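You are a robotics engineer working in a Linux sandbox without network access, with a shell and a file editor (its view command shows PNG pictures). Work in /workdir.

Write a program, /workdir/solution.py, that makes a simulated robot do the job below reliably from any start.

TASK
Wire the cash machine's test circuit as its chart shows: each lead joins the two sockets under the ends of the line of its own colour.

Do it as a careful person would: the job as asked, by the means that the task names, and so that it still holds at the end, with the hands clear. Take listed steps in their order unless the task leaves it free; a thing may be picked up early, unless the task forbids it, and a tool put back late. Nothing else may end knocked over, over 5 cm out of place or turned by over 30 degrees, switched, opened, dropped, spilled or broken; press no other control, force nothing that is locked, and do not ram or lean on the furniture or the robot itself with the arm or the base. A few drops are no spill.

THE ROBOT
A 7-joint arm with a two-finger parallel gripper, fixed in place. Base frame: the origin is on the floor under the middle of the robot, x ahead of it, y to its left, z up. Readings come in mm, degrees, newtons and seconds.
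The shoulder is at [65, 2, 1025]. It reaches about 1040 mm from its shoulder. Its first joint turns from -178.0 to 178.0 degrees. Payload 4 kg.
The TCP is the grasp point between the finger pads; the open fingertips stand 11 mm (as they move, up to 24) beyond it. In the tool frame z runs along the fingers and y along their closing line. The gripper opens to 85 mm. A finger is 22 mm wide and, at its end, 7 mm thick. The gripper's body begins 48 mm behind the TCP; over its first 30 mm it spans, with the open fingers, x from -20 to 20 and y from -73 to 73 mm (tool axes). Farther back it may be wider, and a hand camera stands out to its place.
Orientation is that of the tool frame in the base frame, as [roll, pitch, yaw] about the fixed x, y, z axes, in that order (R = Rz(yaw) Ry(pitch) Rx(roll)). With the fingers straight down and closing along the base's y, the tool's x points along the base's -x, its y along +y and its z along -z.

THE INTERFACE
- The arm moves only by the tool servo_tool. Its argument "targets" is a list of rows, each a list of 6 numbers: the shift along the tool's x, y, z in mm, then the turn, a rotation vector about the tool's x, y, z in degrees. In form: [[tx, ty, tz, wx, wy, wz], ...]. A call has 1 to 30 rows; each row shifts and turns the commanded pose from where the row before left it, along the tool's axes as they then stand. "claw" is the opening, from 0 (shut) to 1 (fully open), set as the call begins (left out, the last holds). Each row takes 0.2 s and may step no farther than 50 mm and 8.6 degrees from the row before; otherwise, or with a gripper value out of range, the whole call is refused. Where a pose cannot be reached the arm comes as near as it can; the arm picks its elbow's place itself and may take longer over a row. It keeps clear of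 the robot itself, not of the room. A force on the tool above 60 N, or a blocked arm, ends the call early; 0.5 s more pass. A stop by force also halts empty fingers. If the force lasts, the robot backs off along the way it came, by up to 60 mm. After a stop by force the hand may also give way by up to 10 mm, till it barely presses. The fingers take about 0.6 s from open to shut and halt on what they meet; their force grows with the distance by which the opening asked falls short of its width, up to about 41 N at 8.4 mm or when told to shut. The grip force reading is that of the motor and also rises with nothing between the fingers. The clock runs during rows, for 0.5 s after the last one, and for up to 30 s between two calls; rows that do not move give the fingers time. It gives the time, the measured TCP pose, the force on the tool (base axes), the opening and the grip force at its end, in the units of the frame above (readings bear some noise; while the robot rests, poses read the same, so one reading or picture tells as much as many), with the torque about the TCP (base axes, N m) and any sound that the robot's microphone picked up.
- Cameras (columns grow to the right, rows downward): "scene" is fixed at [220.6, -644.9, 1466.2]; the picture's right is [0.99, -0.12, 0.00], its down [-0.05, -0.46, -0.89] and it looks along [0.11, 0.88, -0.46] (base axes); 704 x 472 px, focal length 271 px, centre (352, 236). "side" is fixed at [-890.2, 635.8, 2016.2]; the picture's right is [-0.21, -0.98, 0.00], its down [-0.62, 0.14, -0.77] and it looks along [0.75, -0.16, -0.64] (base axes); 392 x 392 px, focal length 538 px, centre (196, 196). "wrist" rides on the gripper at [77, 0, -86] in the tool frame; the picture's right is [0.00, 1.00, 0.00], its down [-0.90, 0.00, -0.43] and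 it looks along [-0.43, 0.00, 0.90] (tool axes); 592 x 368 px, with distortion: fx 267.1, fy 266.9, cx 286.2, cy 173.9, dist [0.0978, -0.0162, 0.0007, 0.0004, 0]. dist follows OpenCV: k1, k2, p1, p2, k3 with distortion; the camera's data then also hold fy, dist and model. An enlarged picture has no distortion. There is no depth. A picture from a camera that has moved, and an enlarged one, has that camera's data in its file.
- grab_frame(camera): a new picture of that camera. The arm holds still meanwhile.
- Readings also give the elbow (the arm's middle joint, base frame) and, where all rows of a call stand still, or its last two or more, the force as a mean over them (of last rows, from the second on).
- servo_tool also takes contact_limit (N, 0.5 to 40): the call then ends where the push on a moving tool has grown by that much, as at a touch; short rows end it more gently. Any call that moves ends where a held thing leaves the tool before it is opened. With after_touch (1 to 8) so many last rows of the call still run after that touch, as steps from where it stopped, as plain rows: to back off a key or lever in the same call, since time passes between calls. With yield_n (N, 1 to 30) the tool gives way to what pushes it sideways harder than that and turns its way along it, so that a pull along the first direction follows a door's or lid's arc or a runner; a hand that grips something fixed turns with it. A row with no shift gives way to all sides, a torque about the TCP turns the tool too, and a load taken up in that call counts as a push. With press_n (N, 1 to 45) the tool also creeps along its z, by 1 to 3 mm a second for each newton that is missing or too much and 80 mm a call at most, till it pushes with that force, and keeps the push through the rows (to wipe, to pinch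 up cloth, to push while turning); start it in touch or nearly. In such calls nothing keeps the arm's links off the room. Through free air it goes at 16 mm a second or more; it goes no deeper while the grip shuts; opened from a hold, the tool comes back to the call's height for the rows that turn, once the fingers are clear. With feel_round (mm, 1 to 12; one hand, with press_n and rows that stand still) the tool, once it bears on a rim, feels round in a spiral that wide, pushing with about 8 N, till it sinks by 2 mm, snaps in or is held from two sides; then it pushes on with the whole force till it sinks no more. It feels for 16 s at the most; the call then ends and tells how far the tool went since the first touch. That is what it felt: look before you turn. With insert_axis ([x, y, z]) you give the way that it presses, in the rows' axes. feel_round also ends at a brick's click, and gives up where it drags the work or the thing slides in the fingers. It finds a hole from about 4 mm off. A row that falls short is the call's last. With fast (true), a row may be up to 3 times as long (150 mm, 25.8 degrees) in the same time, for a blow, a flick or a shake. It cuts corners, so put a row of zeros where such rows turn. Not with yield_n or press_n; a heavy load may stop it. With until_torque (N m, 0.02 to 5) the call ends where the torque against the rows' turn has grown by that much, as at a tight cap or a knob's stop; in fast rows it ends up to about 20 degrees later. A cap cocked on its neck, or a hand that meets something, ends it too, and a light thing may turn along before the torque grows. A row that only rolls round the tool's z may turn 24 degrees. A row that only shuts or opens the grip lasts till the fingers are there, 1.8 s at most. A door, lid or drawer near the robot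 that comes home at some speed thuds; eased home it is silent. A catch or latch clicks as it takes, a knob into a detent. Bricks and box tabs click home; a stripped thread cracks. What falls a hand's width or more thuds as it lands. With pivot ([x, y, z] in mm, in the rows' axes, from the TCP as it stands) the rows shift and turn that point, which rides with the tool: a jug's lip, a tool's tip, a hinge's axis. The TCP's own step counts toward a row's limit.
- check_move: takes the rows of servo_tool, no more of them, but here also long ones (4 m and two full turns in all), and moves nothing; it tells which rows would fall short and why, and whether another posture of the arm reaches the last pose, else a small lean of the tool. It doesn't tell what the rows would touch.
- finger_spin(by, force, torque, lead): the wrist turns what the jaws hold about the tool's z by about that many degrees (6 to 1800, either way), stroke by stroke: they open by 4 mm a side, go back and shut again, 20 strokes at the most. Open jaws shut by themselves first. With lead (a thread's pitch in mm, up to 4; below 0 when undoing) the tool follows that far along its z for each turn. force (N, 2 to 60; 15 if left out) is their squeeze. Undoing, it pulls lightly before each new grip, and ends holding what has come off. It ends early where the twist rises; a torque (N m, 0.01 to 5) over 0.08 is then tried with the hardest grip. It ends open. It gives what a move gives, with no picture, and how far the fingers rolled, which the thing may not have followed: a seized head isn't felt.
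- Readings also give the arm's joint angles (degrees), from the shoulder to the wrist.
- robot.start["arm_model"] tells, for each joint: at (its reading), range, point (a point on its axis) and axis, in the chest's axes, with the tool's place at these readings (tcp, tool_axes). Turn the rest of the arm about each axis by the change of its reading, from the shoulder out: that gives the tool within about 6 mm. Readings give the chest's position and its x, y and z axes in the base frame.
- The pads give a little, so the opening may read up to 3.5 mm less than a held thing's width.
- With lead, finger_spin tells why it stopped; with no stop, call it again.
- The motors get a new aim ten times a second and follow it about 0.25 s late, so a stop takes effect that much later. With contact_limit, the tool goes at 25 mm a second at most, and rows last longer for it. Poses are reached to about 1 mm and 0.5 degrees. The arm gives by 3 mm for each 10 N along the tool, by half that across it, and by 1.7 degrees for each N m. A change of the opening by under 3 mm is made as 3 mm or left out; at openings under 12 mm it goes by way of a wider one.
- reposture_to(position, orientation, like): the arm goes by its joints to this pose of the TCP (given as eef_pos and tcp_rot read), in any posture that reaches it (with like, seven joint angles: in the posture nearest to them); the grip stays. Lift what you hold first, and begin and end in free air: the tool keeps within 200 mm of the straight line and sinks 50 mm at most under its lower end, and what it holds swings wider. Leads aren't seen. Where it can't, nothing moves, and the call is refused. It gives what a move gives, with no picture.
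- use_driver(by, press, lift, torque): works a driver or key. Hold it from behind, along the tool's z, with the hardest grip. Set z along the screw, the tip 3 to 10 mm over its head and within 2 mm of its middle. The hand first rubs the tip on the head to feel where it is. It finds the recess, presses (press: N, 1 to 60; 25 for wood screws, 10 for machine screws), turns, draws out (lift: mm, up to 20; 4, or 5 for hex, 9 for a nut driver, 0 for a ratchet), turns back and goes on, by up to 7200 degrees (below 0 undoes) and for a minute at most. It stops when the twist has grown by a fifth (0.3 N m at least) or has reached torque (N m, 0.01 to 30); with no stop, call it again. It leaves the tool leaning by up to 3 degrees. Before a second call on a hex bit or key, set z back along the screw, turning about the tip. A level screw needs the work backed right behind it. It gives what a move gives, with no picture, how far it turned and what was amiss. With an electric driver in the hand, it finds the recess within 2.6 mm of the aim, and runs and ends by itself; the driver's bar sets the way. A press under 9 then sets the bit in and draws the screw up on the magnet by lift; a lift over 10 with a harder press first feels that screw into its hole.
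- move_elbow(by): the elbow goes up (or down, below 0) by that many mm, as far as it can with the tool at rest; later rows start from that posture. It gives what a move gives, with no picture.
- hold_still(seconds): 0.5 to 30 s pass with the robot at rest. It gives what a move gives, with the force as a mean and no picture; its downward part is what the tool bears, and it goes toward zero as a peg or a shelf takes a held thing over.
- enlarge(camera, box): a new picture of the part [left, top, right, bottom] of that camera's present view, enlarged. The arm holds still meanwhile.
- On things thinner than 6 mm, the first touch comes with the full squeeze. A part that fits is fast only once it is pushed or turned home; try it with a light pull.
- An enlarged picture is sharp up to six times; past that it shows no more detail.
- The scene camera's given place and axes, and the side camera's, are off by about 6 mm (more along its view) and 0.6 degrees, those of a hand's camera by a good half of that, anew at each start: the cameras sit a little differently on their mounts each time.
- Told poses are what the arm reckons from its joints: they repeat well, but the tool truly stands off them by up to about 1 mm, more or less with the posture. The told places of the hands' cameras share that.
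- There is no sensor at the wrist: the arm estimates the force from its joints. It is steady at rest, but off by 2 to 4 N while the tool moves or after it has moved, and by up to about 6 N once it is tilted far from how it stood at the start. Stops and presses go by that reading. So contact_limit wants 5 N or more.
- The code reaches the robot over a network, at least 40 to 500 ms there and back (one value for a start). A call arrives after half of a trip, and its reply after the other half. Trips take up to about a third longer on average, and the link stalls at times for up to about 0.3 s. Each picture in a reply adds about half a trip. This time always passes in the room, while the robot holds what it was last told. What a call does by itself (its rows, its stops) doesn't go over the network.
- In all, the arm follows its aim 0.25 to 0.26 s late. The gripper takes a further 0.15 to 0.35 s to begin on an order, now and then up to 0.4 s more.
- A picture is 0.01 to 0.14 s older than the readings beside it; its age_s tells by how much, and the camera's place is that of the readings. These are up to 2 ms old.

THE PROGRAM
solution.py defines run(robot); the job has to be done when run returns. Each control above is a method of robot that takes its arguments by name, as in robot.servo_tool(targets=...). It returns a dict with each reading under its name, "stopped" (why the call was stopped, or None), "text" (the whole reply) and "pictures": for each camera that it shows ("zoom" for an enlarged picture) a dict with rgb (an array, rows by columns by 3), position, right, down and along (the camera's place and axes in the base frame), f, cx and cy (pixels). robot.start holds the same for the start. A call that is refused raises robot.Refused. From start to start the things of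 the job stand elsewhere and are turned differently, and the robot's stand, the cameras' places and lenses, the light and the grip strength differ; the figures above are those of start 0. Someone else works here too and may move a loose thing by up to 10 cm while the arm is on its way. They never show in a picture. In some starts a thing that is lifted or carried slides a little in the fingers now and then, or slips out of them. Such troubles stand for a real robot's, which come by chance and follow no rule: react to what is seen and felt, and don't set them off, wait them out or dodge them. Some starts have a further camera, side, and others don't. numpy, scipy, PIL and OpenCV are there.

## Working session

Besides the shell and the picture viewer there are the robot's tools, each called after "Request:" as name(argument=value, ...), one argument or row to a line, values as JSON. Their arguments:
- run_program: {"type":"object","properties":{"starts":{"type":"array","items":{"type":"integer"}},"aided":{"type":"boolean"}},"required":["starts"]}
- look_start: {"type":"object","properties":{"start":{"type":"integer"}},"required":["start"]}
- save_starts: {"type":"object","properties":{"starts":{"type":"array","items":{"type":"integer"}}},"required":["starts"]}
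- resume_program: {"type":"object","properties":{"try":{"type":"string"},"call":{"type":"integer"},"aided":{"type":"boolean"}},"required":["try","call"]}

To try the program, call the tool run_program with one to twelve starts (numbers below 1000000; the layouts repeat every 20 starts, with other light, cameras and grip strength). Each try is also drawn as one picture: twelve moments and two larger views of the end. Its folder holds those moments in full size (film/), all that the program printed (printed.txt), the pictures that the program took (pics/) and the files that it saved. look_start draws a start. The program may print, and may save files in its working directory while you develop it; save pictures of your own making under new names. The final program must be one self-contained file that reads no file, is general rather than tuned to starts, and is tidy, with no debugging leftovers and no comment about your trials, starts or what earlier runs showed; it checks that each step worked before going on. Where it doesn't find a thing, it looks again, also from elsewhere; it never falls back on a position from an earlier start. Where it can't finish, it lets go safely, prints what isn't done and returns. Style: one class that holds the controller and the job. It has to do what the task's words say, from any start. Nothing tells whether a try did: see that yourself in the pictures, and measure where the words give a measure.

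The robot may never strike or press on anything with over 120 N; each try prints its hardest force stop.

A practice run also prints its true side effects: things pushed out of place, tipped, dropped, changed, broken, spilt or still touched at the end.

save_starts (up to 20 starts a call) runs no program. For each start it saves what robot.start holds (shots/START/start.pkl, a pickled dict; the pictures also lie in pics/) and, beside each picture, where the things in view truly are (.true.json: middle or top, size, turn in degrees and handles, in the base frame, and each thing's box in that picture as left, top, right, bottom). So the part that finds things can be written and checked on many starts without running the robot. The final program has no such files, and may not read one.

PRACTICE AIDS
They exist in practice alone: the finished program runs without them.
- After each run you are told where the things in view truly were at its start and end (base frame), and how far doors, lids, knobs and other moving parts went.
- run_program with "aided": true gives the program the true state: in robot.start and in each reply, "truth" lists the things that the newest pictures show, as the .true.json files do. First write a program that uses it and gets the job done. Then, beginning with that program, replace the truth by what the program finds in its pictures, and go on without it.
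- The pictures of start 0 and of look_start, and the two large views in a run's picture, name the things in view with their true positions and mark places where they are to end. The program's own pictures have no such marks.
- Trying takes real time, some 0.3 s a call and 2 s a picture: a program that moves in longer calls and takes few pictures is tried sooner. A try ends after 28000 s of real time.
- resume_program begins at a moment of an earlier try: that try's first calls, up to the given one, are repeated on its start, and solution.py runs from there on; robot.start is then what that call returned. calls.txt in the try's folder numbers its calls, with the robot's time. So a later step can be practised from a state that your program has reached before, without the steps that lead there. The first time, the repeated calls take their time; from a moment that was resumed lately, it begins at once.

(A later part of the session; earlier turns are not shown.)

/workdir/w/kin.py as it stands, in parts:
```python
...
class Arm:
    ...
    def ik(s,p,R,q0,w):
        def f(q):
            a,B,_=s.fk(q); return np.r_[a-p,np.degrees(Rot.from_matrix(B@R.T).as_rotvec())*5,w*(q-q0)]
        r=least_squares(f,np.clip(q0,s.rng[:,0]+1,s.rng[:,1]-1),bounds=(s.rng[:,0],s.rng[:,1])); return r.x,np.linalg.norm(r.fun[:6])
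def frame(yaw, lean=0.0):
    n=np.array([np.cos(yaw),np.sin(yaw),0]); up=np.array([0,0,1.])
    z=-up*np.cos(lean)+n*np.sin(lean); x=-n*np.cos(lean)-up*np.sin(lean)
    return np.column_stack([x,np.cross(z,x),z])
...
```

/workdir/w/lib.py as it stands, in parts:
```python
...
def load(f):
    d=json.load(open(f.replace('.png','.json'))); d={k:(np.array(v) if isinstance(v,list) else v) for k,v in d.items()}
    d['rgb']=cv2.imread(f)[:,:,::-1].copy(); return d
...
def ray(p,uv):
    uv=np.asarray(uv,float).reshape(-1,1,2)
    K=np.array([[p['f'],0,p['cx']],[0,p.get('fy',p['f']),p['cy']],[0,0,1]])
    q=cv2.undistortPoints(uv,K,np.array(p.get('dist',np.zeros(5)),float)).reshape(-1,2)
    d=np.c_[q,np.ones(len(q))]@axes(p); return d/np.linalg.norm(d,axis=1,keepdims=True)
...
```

```bash
cd /workdir && cat > w/base.py <<'EOF'
import numpy as np, pickle, time
from scipy.spatial.transform import Rotation as Rot
from scipy.optimize import least_squares
EOF
sed -n '/^class Arm/,/^if __name__/p' w/kin.py | head -n -1 >> w/base.py
cat >> w/base.py <<'EOF'
class J:
    def __init__(s,r):
        s.r=r; s.log=[]; s.A=Arm(r.start); s.note(r.start); s.sync()
    def sync(s):
        s.p=np.array(s.o['eef_pos']); s.R=Rot.from_euler('xyz',s.o['tcp_rot'],degrees=True).as_matrix()
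    def note(s,o,tag=''):
        s.o=o
        ex={k:v for k,v in o.items() if k not in ('text','time_s','eef_pos','tcp_rot','force','moment','gripper_width','grip_force','joint angles','elbow','chest position','chest axes','pictures','arm_model','truth',"joints allow a turn about the tool's z of") and v is not None}
        print(tag,o['time_s'],o['eef_pos'],o['tcp_rot'],'F',o['force'],o['moment'],'w',o['gripper_width'],o['grip_force'],'q',np.round(o['joint angles']).astype(int).tolist(),ex)
    def go(s,p,R=None,step=35,**k):
        p=np.array(p,float); R=s.R if R is None else R
        rv=Rot.from_matrix(s.R.T@R).as_rotvec()
        n=int(max(1,np.ceil(np.linalg.norm(p-s.p)/step),np.ceil(np.degrees(np.linalg.norm(rv))/7)))
        rows=[];Rc=s.R
        for i in range(n):
            rows.append(list(Rc.T@(p-s.p)/n)+list(np.degrees(rv/n))); Rc=Rc@Rot.from_rotvec(rv/n).as_matrix()
        o=s.r.servo_tool(targets=[[float(v) for v in x] for x in rows],**k)
        s.note(o,f'go {p.round(1)}')
        s.p,s.R=p,R
        if o['stopped']: s.sync(); print(o['text'])
        return o
    def claw(s,w,n=1):
        s.note(s.r.servo_tool(targets=[[0]*6]*n,claw=w/85),f'claw {w}')
    def still(s,t=0.5):
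        s.note(s.r.hold_still(seconds=t),'still')
    def post(s,p,R,j5=150):
        q,e=s.A.ik(p,R,np.array([40,20,0,100,j5,-70,0.]),np.array([0,0,0.001,0,.05,0,0])); print(q,e)
        o=s.r.reposture_to(position=[float(v) for v in p],orientation=[float(v) for v in Rot.from_matrix(R).as_euler('xyz',degrees=True)],like=[float(v) for v in q])
        s.note(o,'post'); s.p,s.R=np.array(p,float),R
    def pic(s,name,cam='wrist',box=None):
        o=s.r.grab_frame(camera=cam) if box is None else s.r.enlarge(camera=cam,box=box)
        s.log.append((name,o,s.o))
        if 'truth' in o: print(name,[(t['name'],t['centre'],t.get('yaw'),t.get('tilt')) for t in (o['truth']['things'] if isinstance(o['truth'],dict) else o['truth']) if 'plug' in t['name']])
        return o
EOF
cat w/base.py > solution.py; cat >> solution.py <<'EOF'
def run(robot):
    j=J(robot)
    yaw=np.radians(45.4); n=np.array([np.cos(yaw),np.sin(yaw),0]); u=np.array([n[1],-n[0],0]); c=np.array([451.6,376.2,0]); Z=np.array([0,0,1.])
    L=lambda a,b,z:c+a*u+b*n+z*Z
    F=lambda h,l=0:frame(yaw+np.radians(h),np.radians(l))
    j.post(L(0,-130,1030),F(0))
    j.pic('a')
    j.go(L(0,-100,800),F(0),claw=0.0); j.pic('closed')
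    j.go(L(0,-100,770),F(0),step=2,contact_limit=6); j.still()
    j.go(L(0,-100,820),F(0),claw=1.0)
    for a,b,z,h in [(-168,-40,830,0),(168,-40,830,0),(300,-60,860,90),(220,-140,860,120),(0,-140,860,0),(-250,-120,860,-120)]:
        j.go(L(a,b,z),F(h)); j.pic('v')
    # yellow plug
    h=np.radians(37-90); d=np.array([np.cos(h),np.sin(h),0]); g=np.array([312,434,0])-4.5*d
    j.go(g+Z*830,frame(h),claw=0.4); j.pic('above'); j.pic('abovez',box=[186,120,386,245])
    j.go(g+Z*781,frame(h),step=10); j.pic('at');
    j.claw(0); j.still(); j.pic('gripped'); j.pic('grippedz',box=[206,220,366,330])
    j.go(g+Z*830); j.pic('lifted');j.pic('liftedz',box=[206,220,366,330])
    j.go(L(-120,-50,830),F(0)); j.pic('t'); j.pic('s','scene',[335,215,445,295])
    j.go(L(-120,-36,805),F(0)); j.pic('pre'); j.pic('prez',box=[206,220,366,330])
    pickle.dump(j.log,open('log.pkl','wb'))
EOF
cat > w/mont.py <<'EOF'
import cv2,numpy as np,glob,sys
fs=sorted(glob.glob(sys.argv[1]+'/pics/*.png'))
a0=int(sys.argv[2]) if len(sys.argv)>2 else 3; a1=int(sys.argv[3]) if len(sys.argv)>3 else a0+12
fs=fs[a0:a1]
ims=[]
for f in fs:
    a=cv2.imread(f)
    if a.shape[1]==592 or a.shape[0]==592: a=a[::-1,::-1]
    s=min(592/a.shape[1],380/a.shape[0]); a=cv2.resize(a,None,fx=s,fy=s,interpolation=cv2.INTER_AREA)
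    b=np.zeros((384,596,3),np.uint8); b[:a.shape[0],:a.shape[1]]=a; cv2.putText(b,f.split('/')[-1][:-4],(5,20),0,.6,(0,255,0),2); ims.append(b)
while len(ims)%3: ims.append(ims[0]*0)
cv2.imwrite('/workdir/w/m.png',np.vstack([np.hstack(ims[i:i+3]) for i in range(0,len(ims),3)]))
EOF
```

```text
(no output)
```

Request:
run_program(
  starts=[0],
  aided=true,
)

```text
start 0: the program ran to its end; ended at 59 s after 37 calls; force stops 0; side effects: tc yellow lead a is still touched; picture: runs/004_start0/film.png
truly, at the start (base frame, mm): red lead middle [611.0, 125.0, 758.0]; red plug middle [514.0, 155.0, 762.0], turned 59.0 degrees; red plug middle [539.0, 196.0, 762.0], turned 59.0 degrees; yellow lead middle [257.0, 506.0, 762.0]; yellow plug middle [312.0, 434.0, 762.0], turned 37.0 degrees; yellow plug middle [351.0, 463.0, 762.0], turned 37.0 degrees; black lead middle [206.0, 566.0, 758.0]; black plug middle [214.0, 465.0, 762.0], turned 18.0 degrees; black plug middle [260.0, 479.0, 762.0], turned 18.0 degrees; blue lead middle [702.0, 93.0, 759.0]; blue plug middle [631.0, 164.0, 763.0], turned 31.0 degrees; blue plug middle [673.0, 193.0, 762.0], turned 26.0 degrees
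truly, at the end (base frame, mm): red lead middle [611.0, 125.0, 758.0]; red plug middle [514.0, 155.0, 762.0], turned 59.0 degrees; yellow lead middle [268.0, 437.0, 772.0]; yellow plug middle [344.0, 438.0, 786.0], turned 134.0 degrees; yellow plug middle [352.0, 463.0, 762.0], turned 54.0 degrees; black lead middle [209.0, 559.0, 758.0]; black plug middle [214.0, 464.0, 762.0], turned 18.0 degrees; black plug middle [261.0, 465.0, 762.0], turned 20.0 degrees; blue lead middle [702.0, 93.0, 759.0]
.0, 155.0, 762.0], 59.0, 90), ('yellow plug', [312.0, 434.0, 762.0], 36.0, 90), ('yellow plug', [351.0, 463.0, 762.0], 37.0, 90), ('black plug', [214.0, 464.0, 762.0], 18.0, 90), ('black plug', [260.0, 479.0, 762.0], 18.0, 90)]
go [309.3 437.6 830. ] 53.4 [310.0, 438.1, 828.9] [180.0, 0.3, 126.9] F [-2.2, -0.9, 0.4] [0.19, -0.48, -0.08] w 12.1 40.7 q [92, 50, 55, 93, 135, -62, -77] {}
lifted [('red plug', [514.0, 155.0, 762.0], 59.0, 90), ('yellow plug', [312.0, 434.0, 811.0], 36.0, 90), ('yellow plug', [352.0, 463.0, 762.0], 36.0, 90), ('black plug', [214.0, 464.0, 762.0], 18.0, 90), ('black plug', [260.0, 479.0, 762.0], 18.0, 90)]
liftedz [('red plug', [514.0, 155.0, 762.0], 59.0, 90), ('yellow plug', [312.0, 434.0, 811.0], 36.0, 90), ('yellow plug', [352.0, 463.0, 762.0], 36.0, 90), ('black plug', [214.0, 464.0, 762.0], 18.0, 90), ('black plug', [260.0, 479.0, 762.0], 18.0, 90)]
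go [331.  424.9 830. ] 57.5 [332.1, 425.5, 829.2] [180.0, 0.0, -135.1] F [-1.6, 2.1, 1.5] [-0.33, -0.3, -0.1] w 12.1 40.8 q [76, 42, 30, 92, 155, -52, 9] {}
t [('red plug', [514.0, 155.0, 762.0], 59.0, 90), ('yellow plug', [335.0, 428.0, 811.0], 133.0, 89), ('yellow plug', [352.0, 464.0, 762.0], 55.0, 90), ('black plug', [214.0, 464.0, 762.0], 18.0, 90), ('black plug', [261.0, 465.0, 762.0], 20.0, 90)]
s [('red plug', [514.0, 155.0, 762.0], 59.0, 90), ('red plug', [539.0, 196.0, 762.0], 59.0, 90), ('yellow plug', [335.0, 428.0, 811.0], 133.0, 89), ('yellow plug', [352.0, 464.0, 762.0], 55.0, 90), ('black plug', [214.0, 464.0, 762.0], 18.0, 90), ('black plug', [261.0, 465.0, 762.0], 20.0, 90), ('blue plug', [631.0, 164.0, 763.0], 31.0, 88), ('blue plug', [673.0, 193.0, 762.0], 26.0, 90)]
go [340.9 434.8 805. ] 58.8 [342.2, 435.7, 804.6] [-180.0, 0.0, -134.7] F [-0.5, -1.4, -0.2] [0.24, -0.2, -0.04] w 12.1 40.9 q [74, 46, 29, 90, 153, -51, 10] {}
pre [('red plug', [514.0, 155.0, 762.0], 59.0, 90), ('red plug', [539.0, 196.0, 762.0], 59.0, 90), ('yellow plug', [344.0, 439.0, 786.0], 134.0, 89), ('yellow plug', [352.0, 464.0, 762.0], 54.0, 90), ('black plug', [214.0, 464.0, 762.0], 18.0, 90), ('black plug', [261.0, 465.0, 762.0], 20.0, 90), ('blue plug', [631.0, 164.0, 763.0], 31.0, 88), ('blue plug', [673.0, 193.0, 762.0], 26.0, 90)]
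prez [('red plug', [514.0, 155.0, 762.0], 59.0, 90), ('yellow plug', [344.0, 439.0, 786.0], 134.0, 89), ('yellow plug', [352.0, 463.0, 762.0], 54.0, 90), ('black plug', [214.0, 464.0, 762.0], 18.0, 90), ('black plug', [261.0, 465.0, 762.0], 20.0, 90)]
```

```bash
cd /workdir && grep -v "red plug\|yellow plug" runs/004_start0/printed.txt | cut -c1-330; python3 w/mont.py runs/004_start0 11 23
```

```text
 0.0 [376.0, 11.8, 1135.6] [-179.9, 0.0, 179.9] F [0.0, 0.0, 0.0] [0.0, 0.0, 0.0] w 85.1 0.2 q [110, -29, 70, 91, 28, 99, 142] {}
[ 93.71927259  30.20484362  79.47239321  92.95355168 150.04918035
 -82.15865628  34.03995737] 3.3029628102095676e-05
post 17.4 [360.5, 283.9, 1030.1] [179.8, 0.0, -134.9] F [-0.5, -0.7, 1.6] [0.11, -0.12, 0.02] w 85.1 0.1 q [93, 29, 77, 93, 151, -81, 32] {}
go [381.4 305.  800. ] 19.7 [381.8, 304.7, 799.6] [179.9, 0.0, -134.5] F [-1.6, 0.5, 1.3] [-0.11, -0.36, 0.01] w 0.0 33.1 q [79, 50, 58, 107, 128, -55, 49] {}
go [381.4 305.  770. ] 23.2 [381.6, 304.8, 780.1] [179.8, 0.1, -134.5] F [-2.5, 0.3, 2.4] [-0.05, -0.4, 0.05] w 0.0 32.8 q [78, 51, 56, 108, 125, -53, 51] {'stopped': "stopped in row 13: the force on the tool changed by as much as was asked; the commanded pose now lies on the row's line, as far along as the tool got", 'stopped i
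time_s: 23.2
eef_pos: [381.6, 304.8, 780.1]
tcp_rot: [179.8, 0.1, -134.5]
force: [-2.5, 0.3, 2.4]
moment: [-0.05, -0.4, 0.05]
gripper_width: 0.0
grip_force: 32.8
joint angles: [78.1, 51.1, 56.0, 107.9, 125.4, -52.6, 50.7]
elbow: [135.9, 322.0, 1284.9]
joints allow a turn about the tool's z of: [240.0, -160.0]
chest position: [-0.1, 0.0, 1025.0]
chest axes: [[1.0, 0.0, 0.0], [0.0, 1.0, 0.0], [0.0, 0.0, 1.0]]
stopped in row 13: the force on the tool changed by as much as was asked; the commanded pose now lies on the row's line, as far along as the tool got
still 24.4 [381.6, 304.8, 780.1] [179.8, 0.1, -134.5] F [-2.6, 0.2, 2.0] [-0.04, -0.39, 0.04] w 0.0 32.7 q [78, 51, 56, 108, 125, -53, 51] {'mean force': [-2.57, 0.21, 2.08]}
go [381.4 305.  820. ] 25.4 [381.3, 305.5, 819.9] [-179.9, 0.1, -134.5] F [-2.1, -0.2, 3.6] [0.03, -0.31, -0.03] w 84.7 0.0 q [80, 47, 59, 106, 131, -56, 47] {}
go [303.9 465.7 830. ] 27.2 [303.4, 466.6, 829.3] [-179.6, -0.1, -134.7] F [-0.8, 1.0, 0.4] [-0.15, -0.25, -0.05] w 84.7 0.1 q [94, 54, 60, 88, 131, -67, 20] {}
go [543.1 229.8 830. ] 30.2 [542.6, 229.3, 829.7] [-180.0, -0.2, -134.6] F [-0.8, -1.1, 0.7] [0.07, -0.16, 0.05] w 84.7 0.1 q [56, 54, 57, 86, 132, -67, 56] {}
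go [623.1 122.8 860. ] 33.7 [622.5, 122.8, 860.9] [179.6, -0.1, -44.7] F [-2.7, 0.2, 2.8] [-0.1, -0.36, -0.04] w 84.7 0.0 q [31, 49, 37, 74, 151, -67, 143] {}
go [509.9 122.  860. ] 35.8 [508.9, 122.9, 860.8] [-179.9, -0.4, -14.7] F [-1.9, 0.5, 0.9] [-0.01, -0.32, -0.07] w 84.7 0.0 q [36, 35, 31, 100, 158, -51, 170] {}
go [353.3 276.5 860. ] 40.3 [353.5, 276.9, 859.5] [-179.7, 0.0, -134.8] F [-1.3, 1.3, -0.4] [-0.26, -0.23, -0.02] w 84.7 0.1 q [86, 41, 66, 112, 135, -58, 46] {}
go [189.3 466.3 860. ] 45.4 [190.1, 468.0, 859.0] [-180.0, 0.4, 105.0] F [-3.1, -1.5, 2.3] [0.24, -0.62, 0.01] w 84.7 0.0 q [110, 49, 63, 95, 133, -67, -110] {}
go [309.3 437.6 830. ] 47.1 [310.1, 437.8, 828.8] [-179.9, 0.2, 127.0] F [-3.0, -2.4, 1.9] [0.21, -0.43, -0.02] w 34.1 0.2 q [91, 50, 55, 93, 135, -62, -77] {}
go [309.3 437.6 781. ] 49.2 [310.4, 438.1, 779.8] [-179.9, 0.3, 126.8] F [-2.5, 1.6, 0.0] [-0.18, -0.46, 0.02] w 34.1 0.1 q [90, 54, 51, 95, 131, -56, -74] {}
claw 0 50.7 [310.1, 438.1, 780.3] [-180.0, 0.3, 126.8] F [-2.7, 2.4, 0.9] [-0.25, -0.55, 0.03] w 12.1 40.9 q [90, 54, 51, 95, 131, -56, -74] {'mean force': [-2.69, 2.07, 0.42]}
still 51.8 [310.1, 438.1, 780.3] [-180.0, 0.3, 126.8] F [-2.7, 2.3, 0.7] [-0.24, -0.55, 0.04] w 12.1 41.0 q [90, 54, 51, 95, 131, -56, -74] {'mean force': [-2.73, 2.34, 0.78]}
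go [309.3 437.6 830. ] 53.4 [310.0, 438.1, 828.9] [180.0, 0.3, 126.9] F [-2.2, -0.9, 0.4] [0.19, -0.48, -0.08] w 12.1 40.7 q [92, 50, 55, 93, 135, -62, -77] {}
go [331.  424.9 830. ] 57.5 [332.1, 425.5, 829.2] [180.0, 0.0, -135.1] F [-1.6, 2.1, 1.5] [-0.33, -0.3, -0.1] w 12.1 40.8 q [76, 42, 30, 92, 155, -52, 9] {}
go [340.9 434.8 805. ] 58.8 [342.2, 435.7, 804.6] [-180.0, 0.0, -134.7] F [-0.5, -1.4, -0.2] [0.24, -0.2, -0.04] w 12.1 40.9 q [74, 46, 29, 90, 153, -51, 10] {}
```

View /workdir/w/m.png

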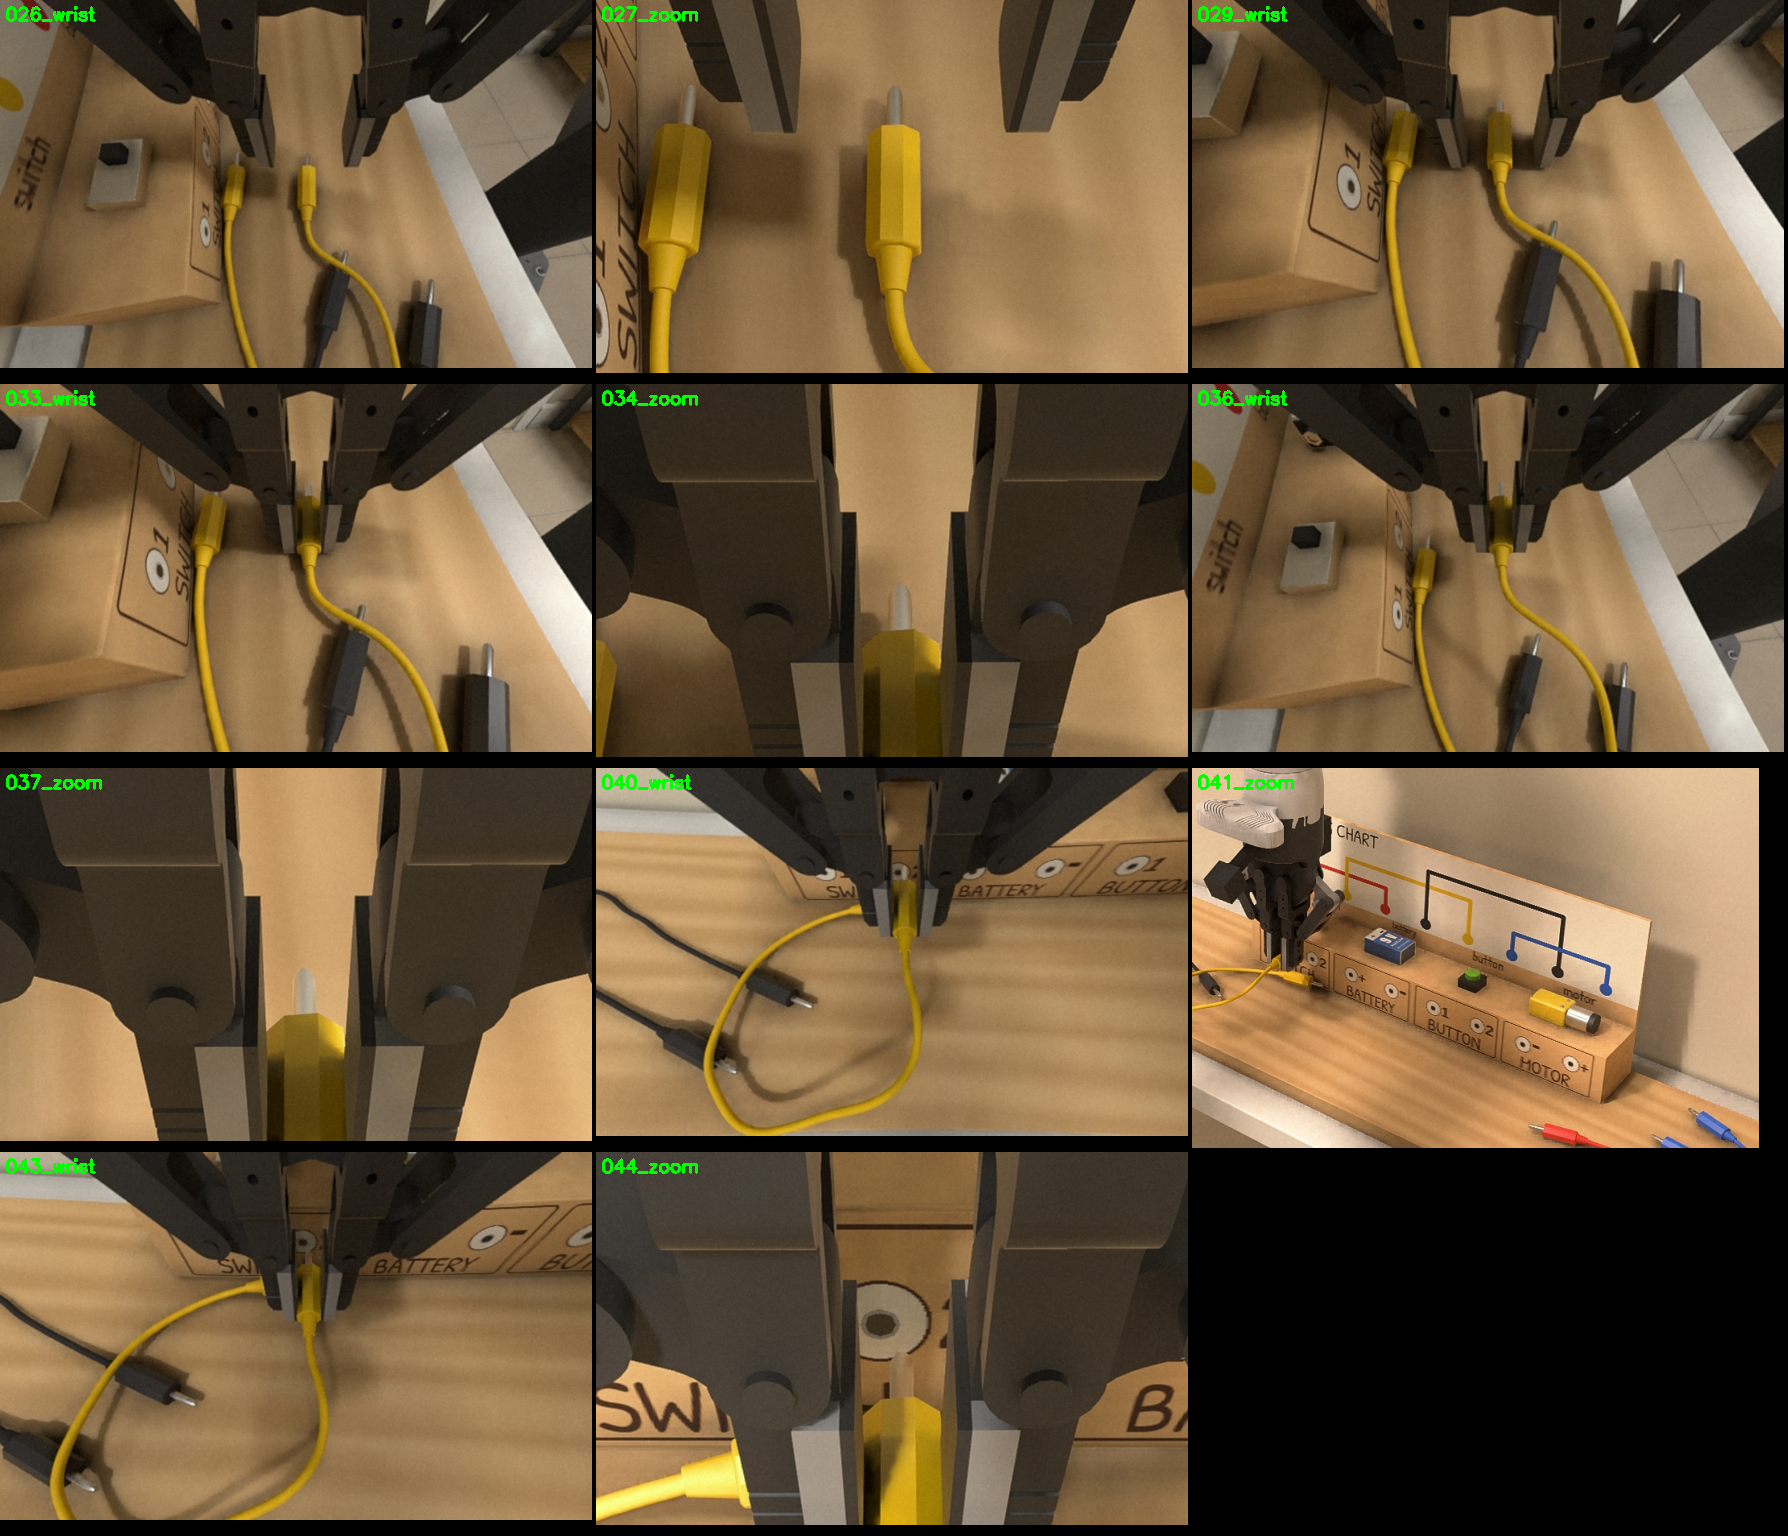

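```bash
cd /workdir && cat w/base.py > solution.py; cat >> solution.py <<'EOF'
def run(robot):
    import copy
    st=robot.start
    class D: pass
    j=J.__new__(J); j.r=robot; j.log=[]
    j.note(robot.hold_still(seconds=0.5)); j.sync()
    yaw=np.radians(45.4); n=np.array([np.cos(yaw),np.sin(yaw),0]); u=np.array([n[1],-n[0],0]); c=np.array([451.6,376.2,0]); Z=np.array([0,0,1.])
    p0=j.p.copy()-3.3*u
    def rel(): return np.round([(j.o['eef_pos']-p0)@u,(j.o['eef_pos']-p0)@n,(j.o['eef_pos']-p0)[2],np.array(j.o['force'])@n],1)
    j.go(p0); j.pic('z',box=[236,225,336,295])
    for du,dz in [(0,4),(0,3),(0,2),(0,-4),(0,-3),(0,-2),(3,0),(2,0),(0,0)]:
        p=p0+du*u+dz*Z
        j.go(p); print('   pre',rel())
        j.go(p+14*n,step=1.5,contact_limit=6); print('  ====',du,dz,rel())
        o=j.pic('z',box=[236,225,336,295])
        if (du,dz)!=(0,0): j.go(p,step=4)
    for k in range(12):
        j.go(j.p+1.5*n); print('  ++++',rel())
        if np.array(j.o['force'])@n<-35: break
    j.pic('z',box=[236,225,336,295])
    for k in range(5):
        j.go(j.p-1.5*n); print('  ----',rel())
    j.pic('z',box=[236,225,336,295])
    pickle.dump(j.log,open('log.pkl','wb'))
EOF
sed -i 's/if o\[.stopped.\]: s.sync(); print(o\[.text.\])/if o["stopped"]: s.sync()/' solution.py w/base.py; tail -3 runs/004_start0/calls.txt
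```

```text
35 58.8 s servo_tool
36 59.0 s grab_frame
37 59.2 s enlarge
```

Request:
resume_program(
  try="runs/004_start0",
  call=35,
  aided=true,
)

```text
start 0: the program ran to its end; ended at 115 s after 57 calls; force stops 0; side effects: tc yellow lead a is still touched; picture: runs/005_start0/film.png
truly, at the start (base frame, mm): red lead middle [611.0, 125.0, 758.0]; red plug middle [514.0, 155.0, 762.0], turned 59.0 degrees; red plug middle [539.0, 196.0, 762.0], turned 59.0 degrees; yellow lead middle [257.0, 506.0, 762.0]; yellow plug middle [312.0, 434.0, 762.0], turned 37.0 degrees; yellow plug middle [351.0, 463.0, 762.0], turned 37.0 degrees; black lead middle [206.0, 566.0, 758.0]; black plug middle [214.0, 465.0, 762.0], turned 18.0 degrees; black plug middle [260.0, 479.0, 762.0], turned 18.0 degrees; blue lead middle [702.0, 93.0, 759.0]; blue plug middle [631.0, 164.0, 763.0], turned 31.0 degrees; blue plug middle [673.0, 193.0, 762.0], turned 26.0 degrees
truly, at the end (base frame, mm): red lead middle [611.0, 125.0, 758.0]; red plug middle [514.0, 155.0, 762.0], turned 59.0 degrees; yellow lead middle [274.0, 441.0, 771.0]; yellow plug middle [356.0, 455.0, 786.0], turned 134.0 degrees; yellow plug middle [352.0, 464.0, 762.0], turned 55.0 degrees; black lead middle [209.0, 559.0, 758.0]; black plug middle [214.0, 464.0, 762.0], turned 18.0 degrees; black plug middle [261.0, 465.0, 762.0], turned 21.0 degrees; blue lead middle [702.0, 93.0, 759.0]
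, 804.9] [-179.7, -0.6, -134.7] F [-9.5, -7.8, 5.8] [-0.04, -0.26, -0.08] w 12.1 40.2 q [74, 48, 30, 86, 153, -54, 9] {}
  ++++ [ -0.1  15.2   0.9 -12.2]
go [355.9 453.6 804.5] 108.4 [351.0, 448.8, 804.9] [-179.7, -0.8, -134.7] F [-10.9, -9.3, 6.6] [-0.04, -0.24, -0.05] w 12.1 40.4 q [74, 48, 30, 86, 153, -54, 9] {}
  ++++ [  0.2  15.8   0.9 -14.3]
go [357.  454.6 804.5] 109.3 [353.6, 451.5, 804.8] [-179.7, -0.6, -134.7] F [-9.4, -5.3, 6.9] [-0.22, -0.26, -0.07] w 12.1 41.0 q [74, 48, 30, 85, 153, -54, 9] {'heard': 'snap'}
  ++++ [  0.2  19.5   0.8 -10.4]
go [358.  455.7 804.5] 110.2 [353.6, 451.6, 804.8] [-179.7, -0.6, -134.7] F [-10.6, -7.1, 7.4] [-0.23, -0.28, -0.07] w 12.1 40.8 q [74, 48, 30, 85, 153, -54, 9] {}
  ++++ [  0.1  19.6   0.8 -12.5]
z [('red plug', [514.0, 155.0, 762.0], 59.0, 90), ('red plug', [539.0, 196.0, 762.0], 59.0, 90), ('yellow plug', [356.0, 455.0, 787.0], 133.0, 89), ('yellow plug', [352.0, 464.0, 762.0], 55.0, 90), ('black plug', [214.0, 464.0, 762.0], 18.0, 90), ('black plug', [261.0, 465.0, 762.0], 21.0, 90), ('blue plug', [631.0, 164.0, 763.0], 31.0, 88), ('blue plug', [673.0, 193.0, 762.0], 26.0, 90)]
go [357.  454.6 804.5] 111.2 [353.6, 451.5, 804.8] [-179.7, -0.5, -134.7] F [-8.7, -5.1, 6.2] [-0.23, -0.3, -0.07] w 12.1 40.7 q [74, 48, 30, 85, 153, -54, 9] {}
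  ---- [ 0.2 19.5  0.8 -9.7]
go [355.9 453.6 804.5] 112.1 [353.5, 451.5, 804.7] [-179.7, -0.3, -134.7] F [-6.8, -3.2, 5.2] [-0.21, -0.29, -0.07] w 12.1 41.0 q [74, 48, 30, 85, 153, -54, 9] {}
  ---- [ 0.1 19.5  0.7 -7.1]
go [354.9 452.5 804.5] 112.9 [353.5, 451.5, 804.7] [-179.6, -0.2, -134.7] F [-4.7, -0.8, 2.8] [-0.22, -0.29, -0.06] w 12.1 40.3 q [74, 48, 30, 86, 153, -54, 9] {}
  ---- [ 0.1 19.5  0.7 -3.9]
go [353.8 451.4 804.5] 113.8 [353.5, 451.5, 804.6] [-179.7, -0.1, -134.7] F [-3.0, 1.1, 1.6] [-0.21, -0.28, -0.05] w 12.1 41.1 q [74, 48, 30, 86, 153, -54, 9] {}
  ---- [ 0.1 19.5  0.6 -1.3]
go [352.8 450.4 804.5] 114.6 [353.5, 451.4, 804.5] [-179.7, 0.2, -134.7] F [-0.2, 5.2, -0.2] [-0.18, -0.32, -0.04] w 12.1 40.4 q [74, 48, 30, 86, 153, -53, 9] {}
  ---- [ 0.2 19.4  0.5  3.6]
z [('red plug', [514.0, 155.0, 762.0], 59.0, 90), ('red plug', [539.0, 196.0, 762.0], 59.0, 90), ('yellow plug', [356.0, 455.0, 786.0], 134.0, 89), ('yellow plug', [352.0, 464.0, 762.0], 55.0, 90), ('black plug', [214.0, 464.0, 762.0], 18.0, 90), ('black plug', [261.0, 465.0, 762.0], 21.0, 90), ('blue plug', [631.0, 164.0, 763.0], 31.0, 88), ('blue plug', [673.0, 193.0, 762.0], 26.0, 90)]
```

```bash
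cd /workdir && grep -E "====|\+\+\+\+|heard|pre " runs/005_start0/printed.txt | cut -c1-230; ls runs/005_start0/pics | head -4; python3 w/mont.py runs/005_start0 0 12
```

```text
   pre [-0.  -0.2  4.4  0.8]
  ==== 0 4 [-0.2  5.7  3.8 -0.2]
   pre [-0.2  0.5  3.2  0.9]
  ==== 0 3 [-0.1  6.6  2.1  0.1]
   pre [0.1 0.9 3.3 0.7]
  ==== 0 2 [ 0.1  7.4  1.8 -1.1]
   pre [ 0.8 -0.3 -3.  -1. ]
  ==== 0 -4 [ 0.2  5.7 -2.8 -1.6]
   pre [ 0.3 -0.3 -2.7 -0.1]
  ==== 0 -3 [ 0.3  6.  -3.6 -2.4]
   pre [-0.2 -0.  -1.3 -1.3]
  ==== 0 -2 [-0.4  6.  -1.1 -2.5]
   pre [ 3.6  0.1  0.3 -0.8]
  ==== 3 0 [ 3.1  5.9 -0.4 -1.8]
   pre [ 2.9 -0.3 -0.1  0.4]
  ==== 2 0 [ 1.6  6.2 -0.2 -1.3]
   pre [ 0.2  0.   0.2 -0.8]
  ==== 0 0 [ 0.4  7.7  0.5 -1.8]
  ++++ [ 0.2  8.3  0.8 -3. ]
  ++++ [ 0.2  9.3  0.9 -4.1]
  ++++ [ 0.1  9.9  0.6 -6.2]
  ++++ [ 0.3 10.6  0.7 -7.3]
  ++++ [-0.  13.2  0.6 -5.4]
  ++++ [ 0.  13.7  0.7 -7.3]
  ++++ [-0.1 14.4  0.8 -9.6]
  ++++ [ -0.1  15.    0.9 -11.7]
  ++++ [ -0.1  15.2   0.9 -12.2]
  ++++ [  0.2  15.8   0.9 -14.3]
go [357.  454.6 804.5] 109.3 [353.6, 451.5, 804.8] [-179.7, -0.6, -134.7] F [-9.4, -5.3, 6.9] [-0.22, -0.26, -0.07] w 12.1 41.0 q [74, 48, 30, 85, 153, -54, 9] {'heard': 'snap'}
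  ++++ [  0.2  19.5   0.8 -10.4]
  ++++ [  0.1  19.6   0.8 -12.5]
046_zoom.json
046_zoom.png
050_zoom.json
050_zoom.png
```

View /workdir/w/m.png

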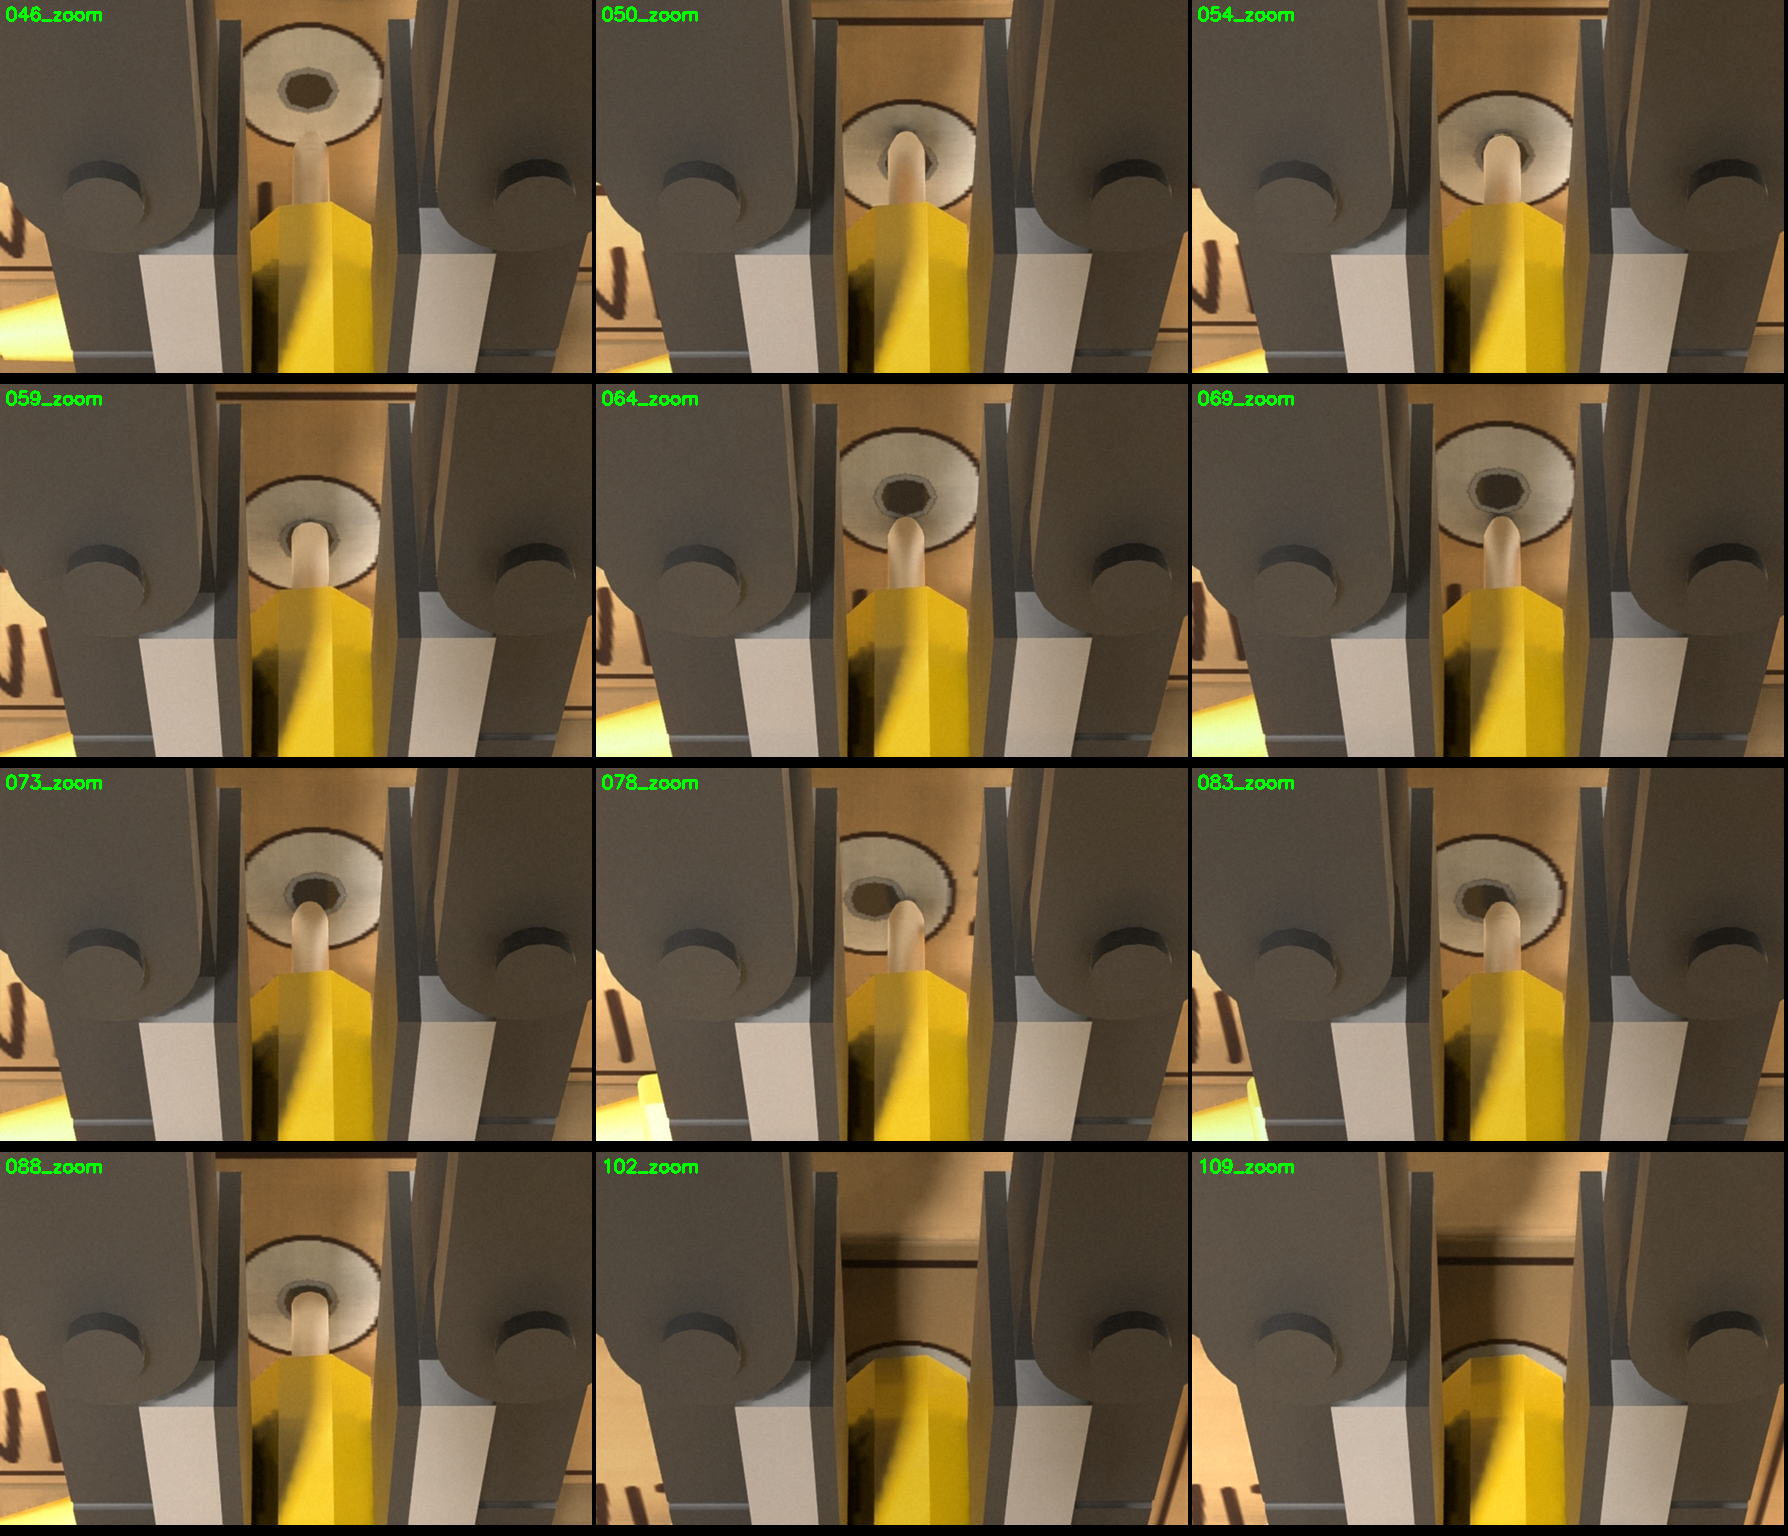

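```bash
cd /workdir/w && cat > a2.py <<'EOF'
from lib import *
for i in range(20):
    st=pickle.load(open(f'../shots/{i}/start.pkl','rb')); out=[]
    for c,p in st['pictures'].items():
        a=cv2.GaussianBlur(p['rgb'].astype(np.float32),(0,0),0.7); r,g,b=a[...,0],a[...,1],a[...,2]
        m=(g>1.12*r)&(g>1.6*b)&(g>45)
        n,lab,stt,cen=cv2.connectedComponentsWithStats(m.astype(np.uint8))
        for k in range(1,n):
            d=ray(p,cen[k])[0]
            if d[2]>-0.05: continue
            X=p['position']+d*(818-p['position'][2])/d[2]
            if np.hypot(*X[:2])<1100: out.append((c,int(stt[k,4]),X[:2].round().tolist()))
    print(i,out)
EOF
python3 a2.py
```

```text
0 [('wrist', 99, [498.0, 356.0]), ('side', 4, [514.0, 361.0])]
1 [('scene', 17, [512.0, 285.0]), ('wrist', 78, [507.0, 295.0]), ('side', 20, [505.0, 282.0])]
2 [('scene', 2, [580.0, 450.0]), ('wrist', 38, [570.0, 429.0]), ('side', 12, [565.0, 431.0])]
3 [('scene', 4, [467.0, 327.0]), ('wrist', 69, [467.0, 324.0]), ('side', 23, [466.0, 327.0])]
4 [('scene', 4, [540.0, 332.0]), ('wrist', 59, [545.0, 328.0]), ('side', 19, [532.0, 326.0])]
5 [('scene', 18, [471.0, 338.0]), ('wrist', 39, [463.0, 330.0]), ('side', 17, [471.0, 327.0])]
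6 [('scene', 8, [611.0, 260.0]), ('wrist', 46, [612.0, 257.0]), ('side', 10, [604.0, 256.0])]
7 [('scene', 6, [593.0, 325.0]), ('wrist', 55, [612.0, 336.0]), ('side', 14, [614.0, 326.0])]
8 [('wrist', 67, [531.0, 326.0]), ('side', 13, [540.0, 327.0])]
9 [('wrist', 112, [544.0, 331.0]), ('side', 12, [543.0, 332.0])]
10 [('scene', 5, [463.0, 263.0]), ('wrist', 35, [476.0, 252.0]), ('side', 16, [470.0, 259.0])]
11 [('scene', 8, [571.0, 367.0]), ('wrist', 42, [578.0, 366.0]), ('side', 18, [568.0, 360.0])]
12 [('scene', 3, [490.0, 248.0]), ('wrist', 39, [500.0, 223.0]), ('side', 22, [499.0, 227.0])]
13 [('scene', 14, [608.0, 403.0]), ('wrist', 55, [607.0, 389.0]), ('side', 4, [606.0, 404.0])]
14 [('scene', 3, [569.0, 293.0]), ('wrist', 28, [564.0, 290.0]), ('side', 12, [576.0, 296.0])]
15 [('scene', 10, [467.0, 307.0]), ('wrist', 42, [470.0, 323.0]), ('side', 14, [465.0, 322.0])]
16 [('scene', 14, [541.0, 325.0]), ('wrist', 57, [532.0, 330.0]), ('side', 11, [532.0, 338.0])]
17 [('scene', 13, [479.0, 270.0]), ('wrist', 47, [467.0, 258.0]), ('side', 24, [470.0, 258.0])]
18 [('scene', 8, [643.0, 265.0]), ('wrist', 57, [643.0, 293.0]), ('side', 10, [635.0, 294.0])]
19 [('wrist', 27, [613.0, 332.0]), ('side', 19, [616.0, 327.0])]
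```

```bash
cd /workdir && cat w/base.py > solution.py; cat >> solution.py <<'EOF'
def run(robot):
    j=J.__new__(J); j.r=robot; j.log=[]
    j.note(robot.hold_still(seconds=0.5)); j.sync()
    yaw=np.radians(45.4); n=np.array([np.cos(yaw),np.sin(yaw),0]); u=np.array([n[1],-n[0],0]); c=np.array([451.6,376.2,0]); Z=np.array([0,0,1.])
    p0=j.p.copy()-3.3*u+0.6*Z; R0=j.R
    def rel(): return np.round([(j.o['eef_pos']-p0)@u,(j.o['eef_pos']-p0)@n,(j.o['eef_pos']-p0)[2],np.array(j.o['force'])@n],1)
    for du,dz in [(0,0),(0,2),(0,-2),(2,2),(0,3.5),(-2.5,-2.5),(0,-4),(4,0)]:
        p=p0+du*u+dz*Z+2*n
        j.go(p,R0); print('   pre',rel()); t=time.time()
        o=robot.servo_tool(targets=[[0]*6]*5,press_n=22,feel_round=5,insert_axis=[-1,0,0]); j.note(o,'feel'); print('  ====',du,dz,rel(),round(time.time()-t,1))
        if (du,dz)==(0,0): print(o['text'])
        j.pic('z',box=[226,150,346,300])
        j.sync()
        for k in range(12):
            j.go(j.p-4*n); print('  ----',rel())
            if rel()[1]<3: break
        j.sync()
    pickle.dump(j.log,open('log.pkl','wb'))
EOF
```

```text
(no output)
```

Request:
resume_program(
  try="runs/004_start0",
  call=35,
)

```text
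start 0: the program ran to its end; ended at 146 s after 57 calls; force stops 0; side effects: tc yellow lead a is still touched; picture: runs/006_start0/film.png
truly, at the start (base frame, mm): red lead middle [611.0, 125.0, 758.0]; red plug middle [514.0, 155.0, 762.0], turned 59.0 degrees; red plug middle [539.0, 196.0, 762.0], turned 59.0 degrees; yellow lead middle [257.0, 506.0, 762.0]; yellow plug middle [312.0, 434.0, 762.0], turned 37.0 degrees; yellow plug middle [351.0, 463.0, 762.0], turned 37.0 degrees; black lead middle [206.0, 566.0, 758.0]; black plug middle [214.0, 465.0, 762.0], turned 18.0 degrees; black plug middle [260.0, 479.0, 762.0], turned 18.0 degrees; blue lead middle [702.0, 93.0, 759.0]; blue plug middle [631.0, 164.0, 763.0], turned 31.0 degrees; blue plug middle [673.0, 193.0, 762.0], turned 26.0 degrees
truly, at the end (base frame, mm): red lead middle [611.0, 125.0, 758.0]; red plug middle [514.0, 155.0, 762.0], turned 59.0 degrees; yellow lead middle [266.0, 438.0, 773.0]; yellow plug middle [341.0, 440.0, 788.0], turned 126.0 degrees; yellow plug middle [352.0, 464.0, 762.0], turned 55.0 degrees; black lead middle [209.0, 559.0, 758.0]; black plug middle [214.0, 464.0, 762.0], turned 18.0 degrees; black plug middle [261.0, 465.0, 762.0], turned 21.0 degrees; blue lead middle [702.0, 93.0, 759.0]
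 now the measured one', 'mean force': [-8.62, -6.89, 2.48], 'the tool went since the first touch': [7.4, 7.3, 5.6], 'stopped in row 5': 'it sank and bears again, or is held from two sides; the commanded pose is now the measured one'}
  ==== 0 -4 [ 0.3 17.   1.4 -3. ] 5.0
go [349.1 446.8 806. ] 133.2 [351.7, 449.4, 805.8] [180.0, -1.9, -134.5] F [0.5, 5.0, -1.9] [-0.1, -0.64, -0.02] w 12.1 41.1 q [74, 49, 30, 84, 152, -56, 10] {}
  ---- [ 0.3 16.7  1.2  3.9]
go [346.3 443.9 806. ] 134.1 [348.2, 445.7, 806.4] [-180.0, -2.1, -134.5] F [-2.0, 3.3, 0.8] [0.06, -0.62, 0.1] w 12.1 41.4 q [74, 48, 30, 85, 152, -56, 10] {}
  ---- [ 0.4 11.6  1.8  0.9]
go [343.5 441.1 806. ] 134.9 [343.7, 441.5, 805.7] [180.0, -2.5, -134.5] F [-4.3, 1.6, 1.8] [-0.24, -0.59, 0.08] w 12.1 40.7 q [74, 48, 31, 86, 152, -56, 10] {}
  ---- [ 0.2  5.5  1.1 -1.9]
go [340.7 438.2 806. ] 135.8 [340.9, 437.9, 805.9] [-180.0, -2.5, -134.6] F [-4.5, 1.4, 0.4] [-0.15, -0.65, 0.01] w 12.1 40.4 q [75, 48, 31, 87, 152, -56, 10] {}
  ---- [ 0.7  0.9  1.3 -2.2]
go [344.  436.3 804.6] 136.7 [344.2, 436.8, 804.8] [-179.8, 0.0, -134.5] F [-2.4, 2.0, 0.2] [-0.31, -0.4, 0.02] w 12.1 41.2 q [75, 46, 31, 90, 152, -52, 11] {}
   pre [ 3.8  2.5  0.2 -0.3]
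feel 141.9 [350.5, 448.3, 806.9] [-179.7, -3.5, -134.5] F [-1.9, -0.9, -0.8] [0.03, -0.22, 0.04] w 12.1 40.9 q [74, 50, 31, 82, 153, -59, 9] {'stopped': 'stopped in row 5: it sank and bears again, or is held from two sides; the commanded pose is now the measured one', 'mean force': [-7.53, -4.62, 1.09], 'the tool went since the first touch': [4.2, 8.3, 2.8], 'stopped in row 5': 'it sank and bears again, or is held from two sides; the commanded pose is now the measured one'}
  ==== 4 0 [ 0.2 15.1  2.3 -2. ] 4.2
go [347.7 445.5 806.9] 143.0 [350.3, 448.2, 806.8] [-179.7, -3.0, -134.4] F [2.1, 3.9, -3.6] [0.13, -0.31, 0.05] w 12.1 40.4 q [74, 49, 31, 83, 153, -58, 9] {}
  ---- [ 0.2 14.9  2.2  4.3]
go [344.9 442.6 806.9] 143.9 [344.4, 443.2, 806.7] [-179.7, -3.4, -134.5] F [-2.3, 1.0, 0.0] [-0.12, -0.33, 0.02] w 12.1 41.4 q [74, 49, 31, 84, 153, -58, 9] {}
  ---- [-0.5  7.2  2.1 -0.9]
go [342.1 439.8 806.9] 144.7 [342.2, 440.2, 806.7] [-179.7, -3.6, -134.5] F [-1.5, 1.0, -0.5] [-0.19, -0.25, 0.01] w 12.1 40.7 q [74, 48, 31, 85, 153, -58, 10] {}
  ---- [ 0.   3.5  2.1 -0.3]
go [339.3 436.9 806.9] 145.6 [340.0, 437.5, 806.9] [-179.7, -3.5, -134.5] F [-1.8, 0.9, -0.8] [-0.12, -0.37, 0.02] w 12.1 41.2 q [75, 48, 31, 86, 153, -57, 10] {}
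  ---- [ 0.3  0.   2.3 -0.6]
```

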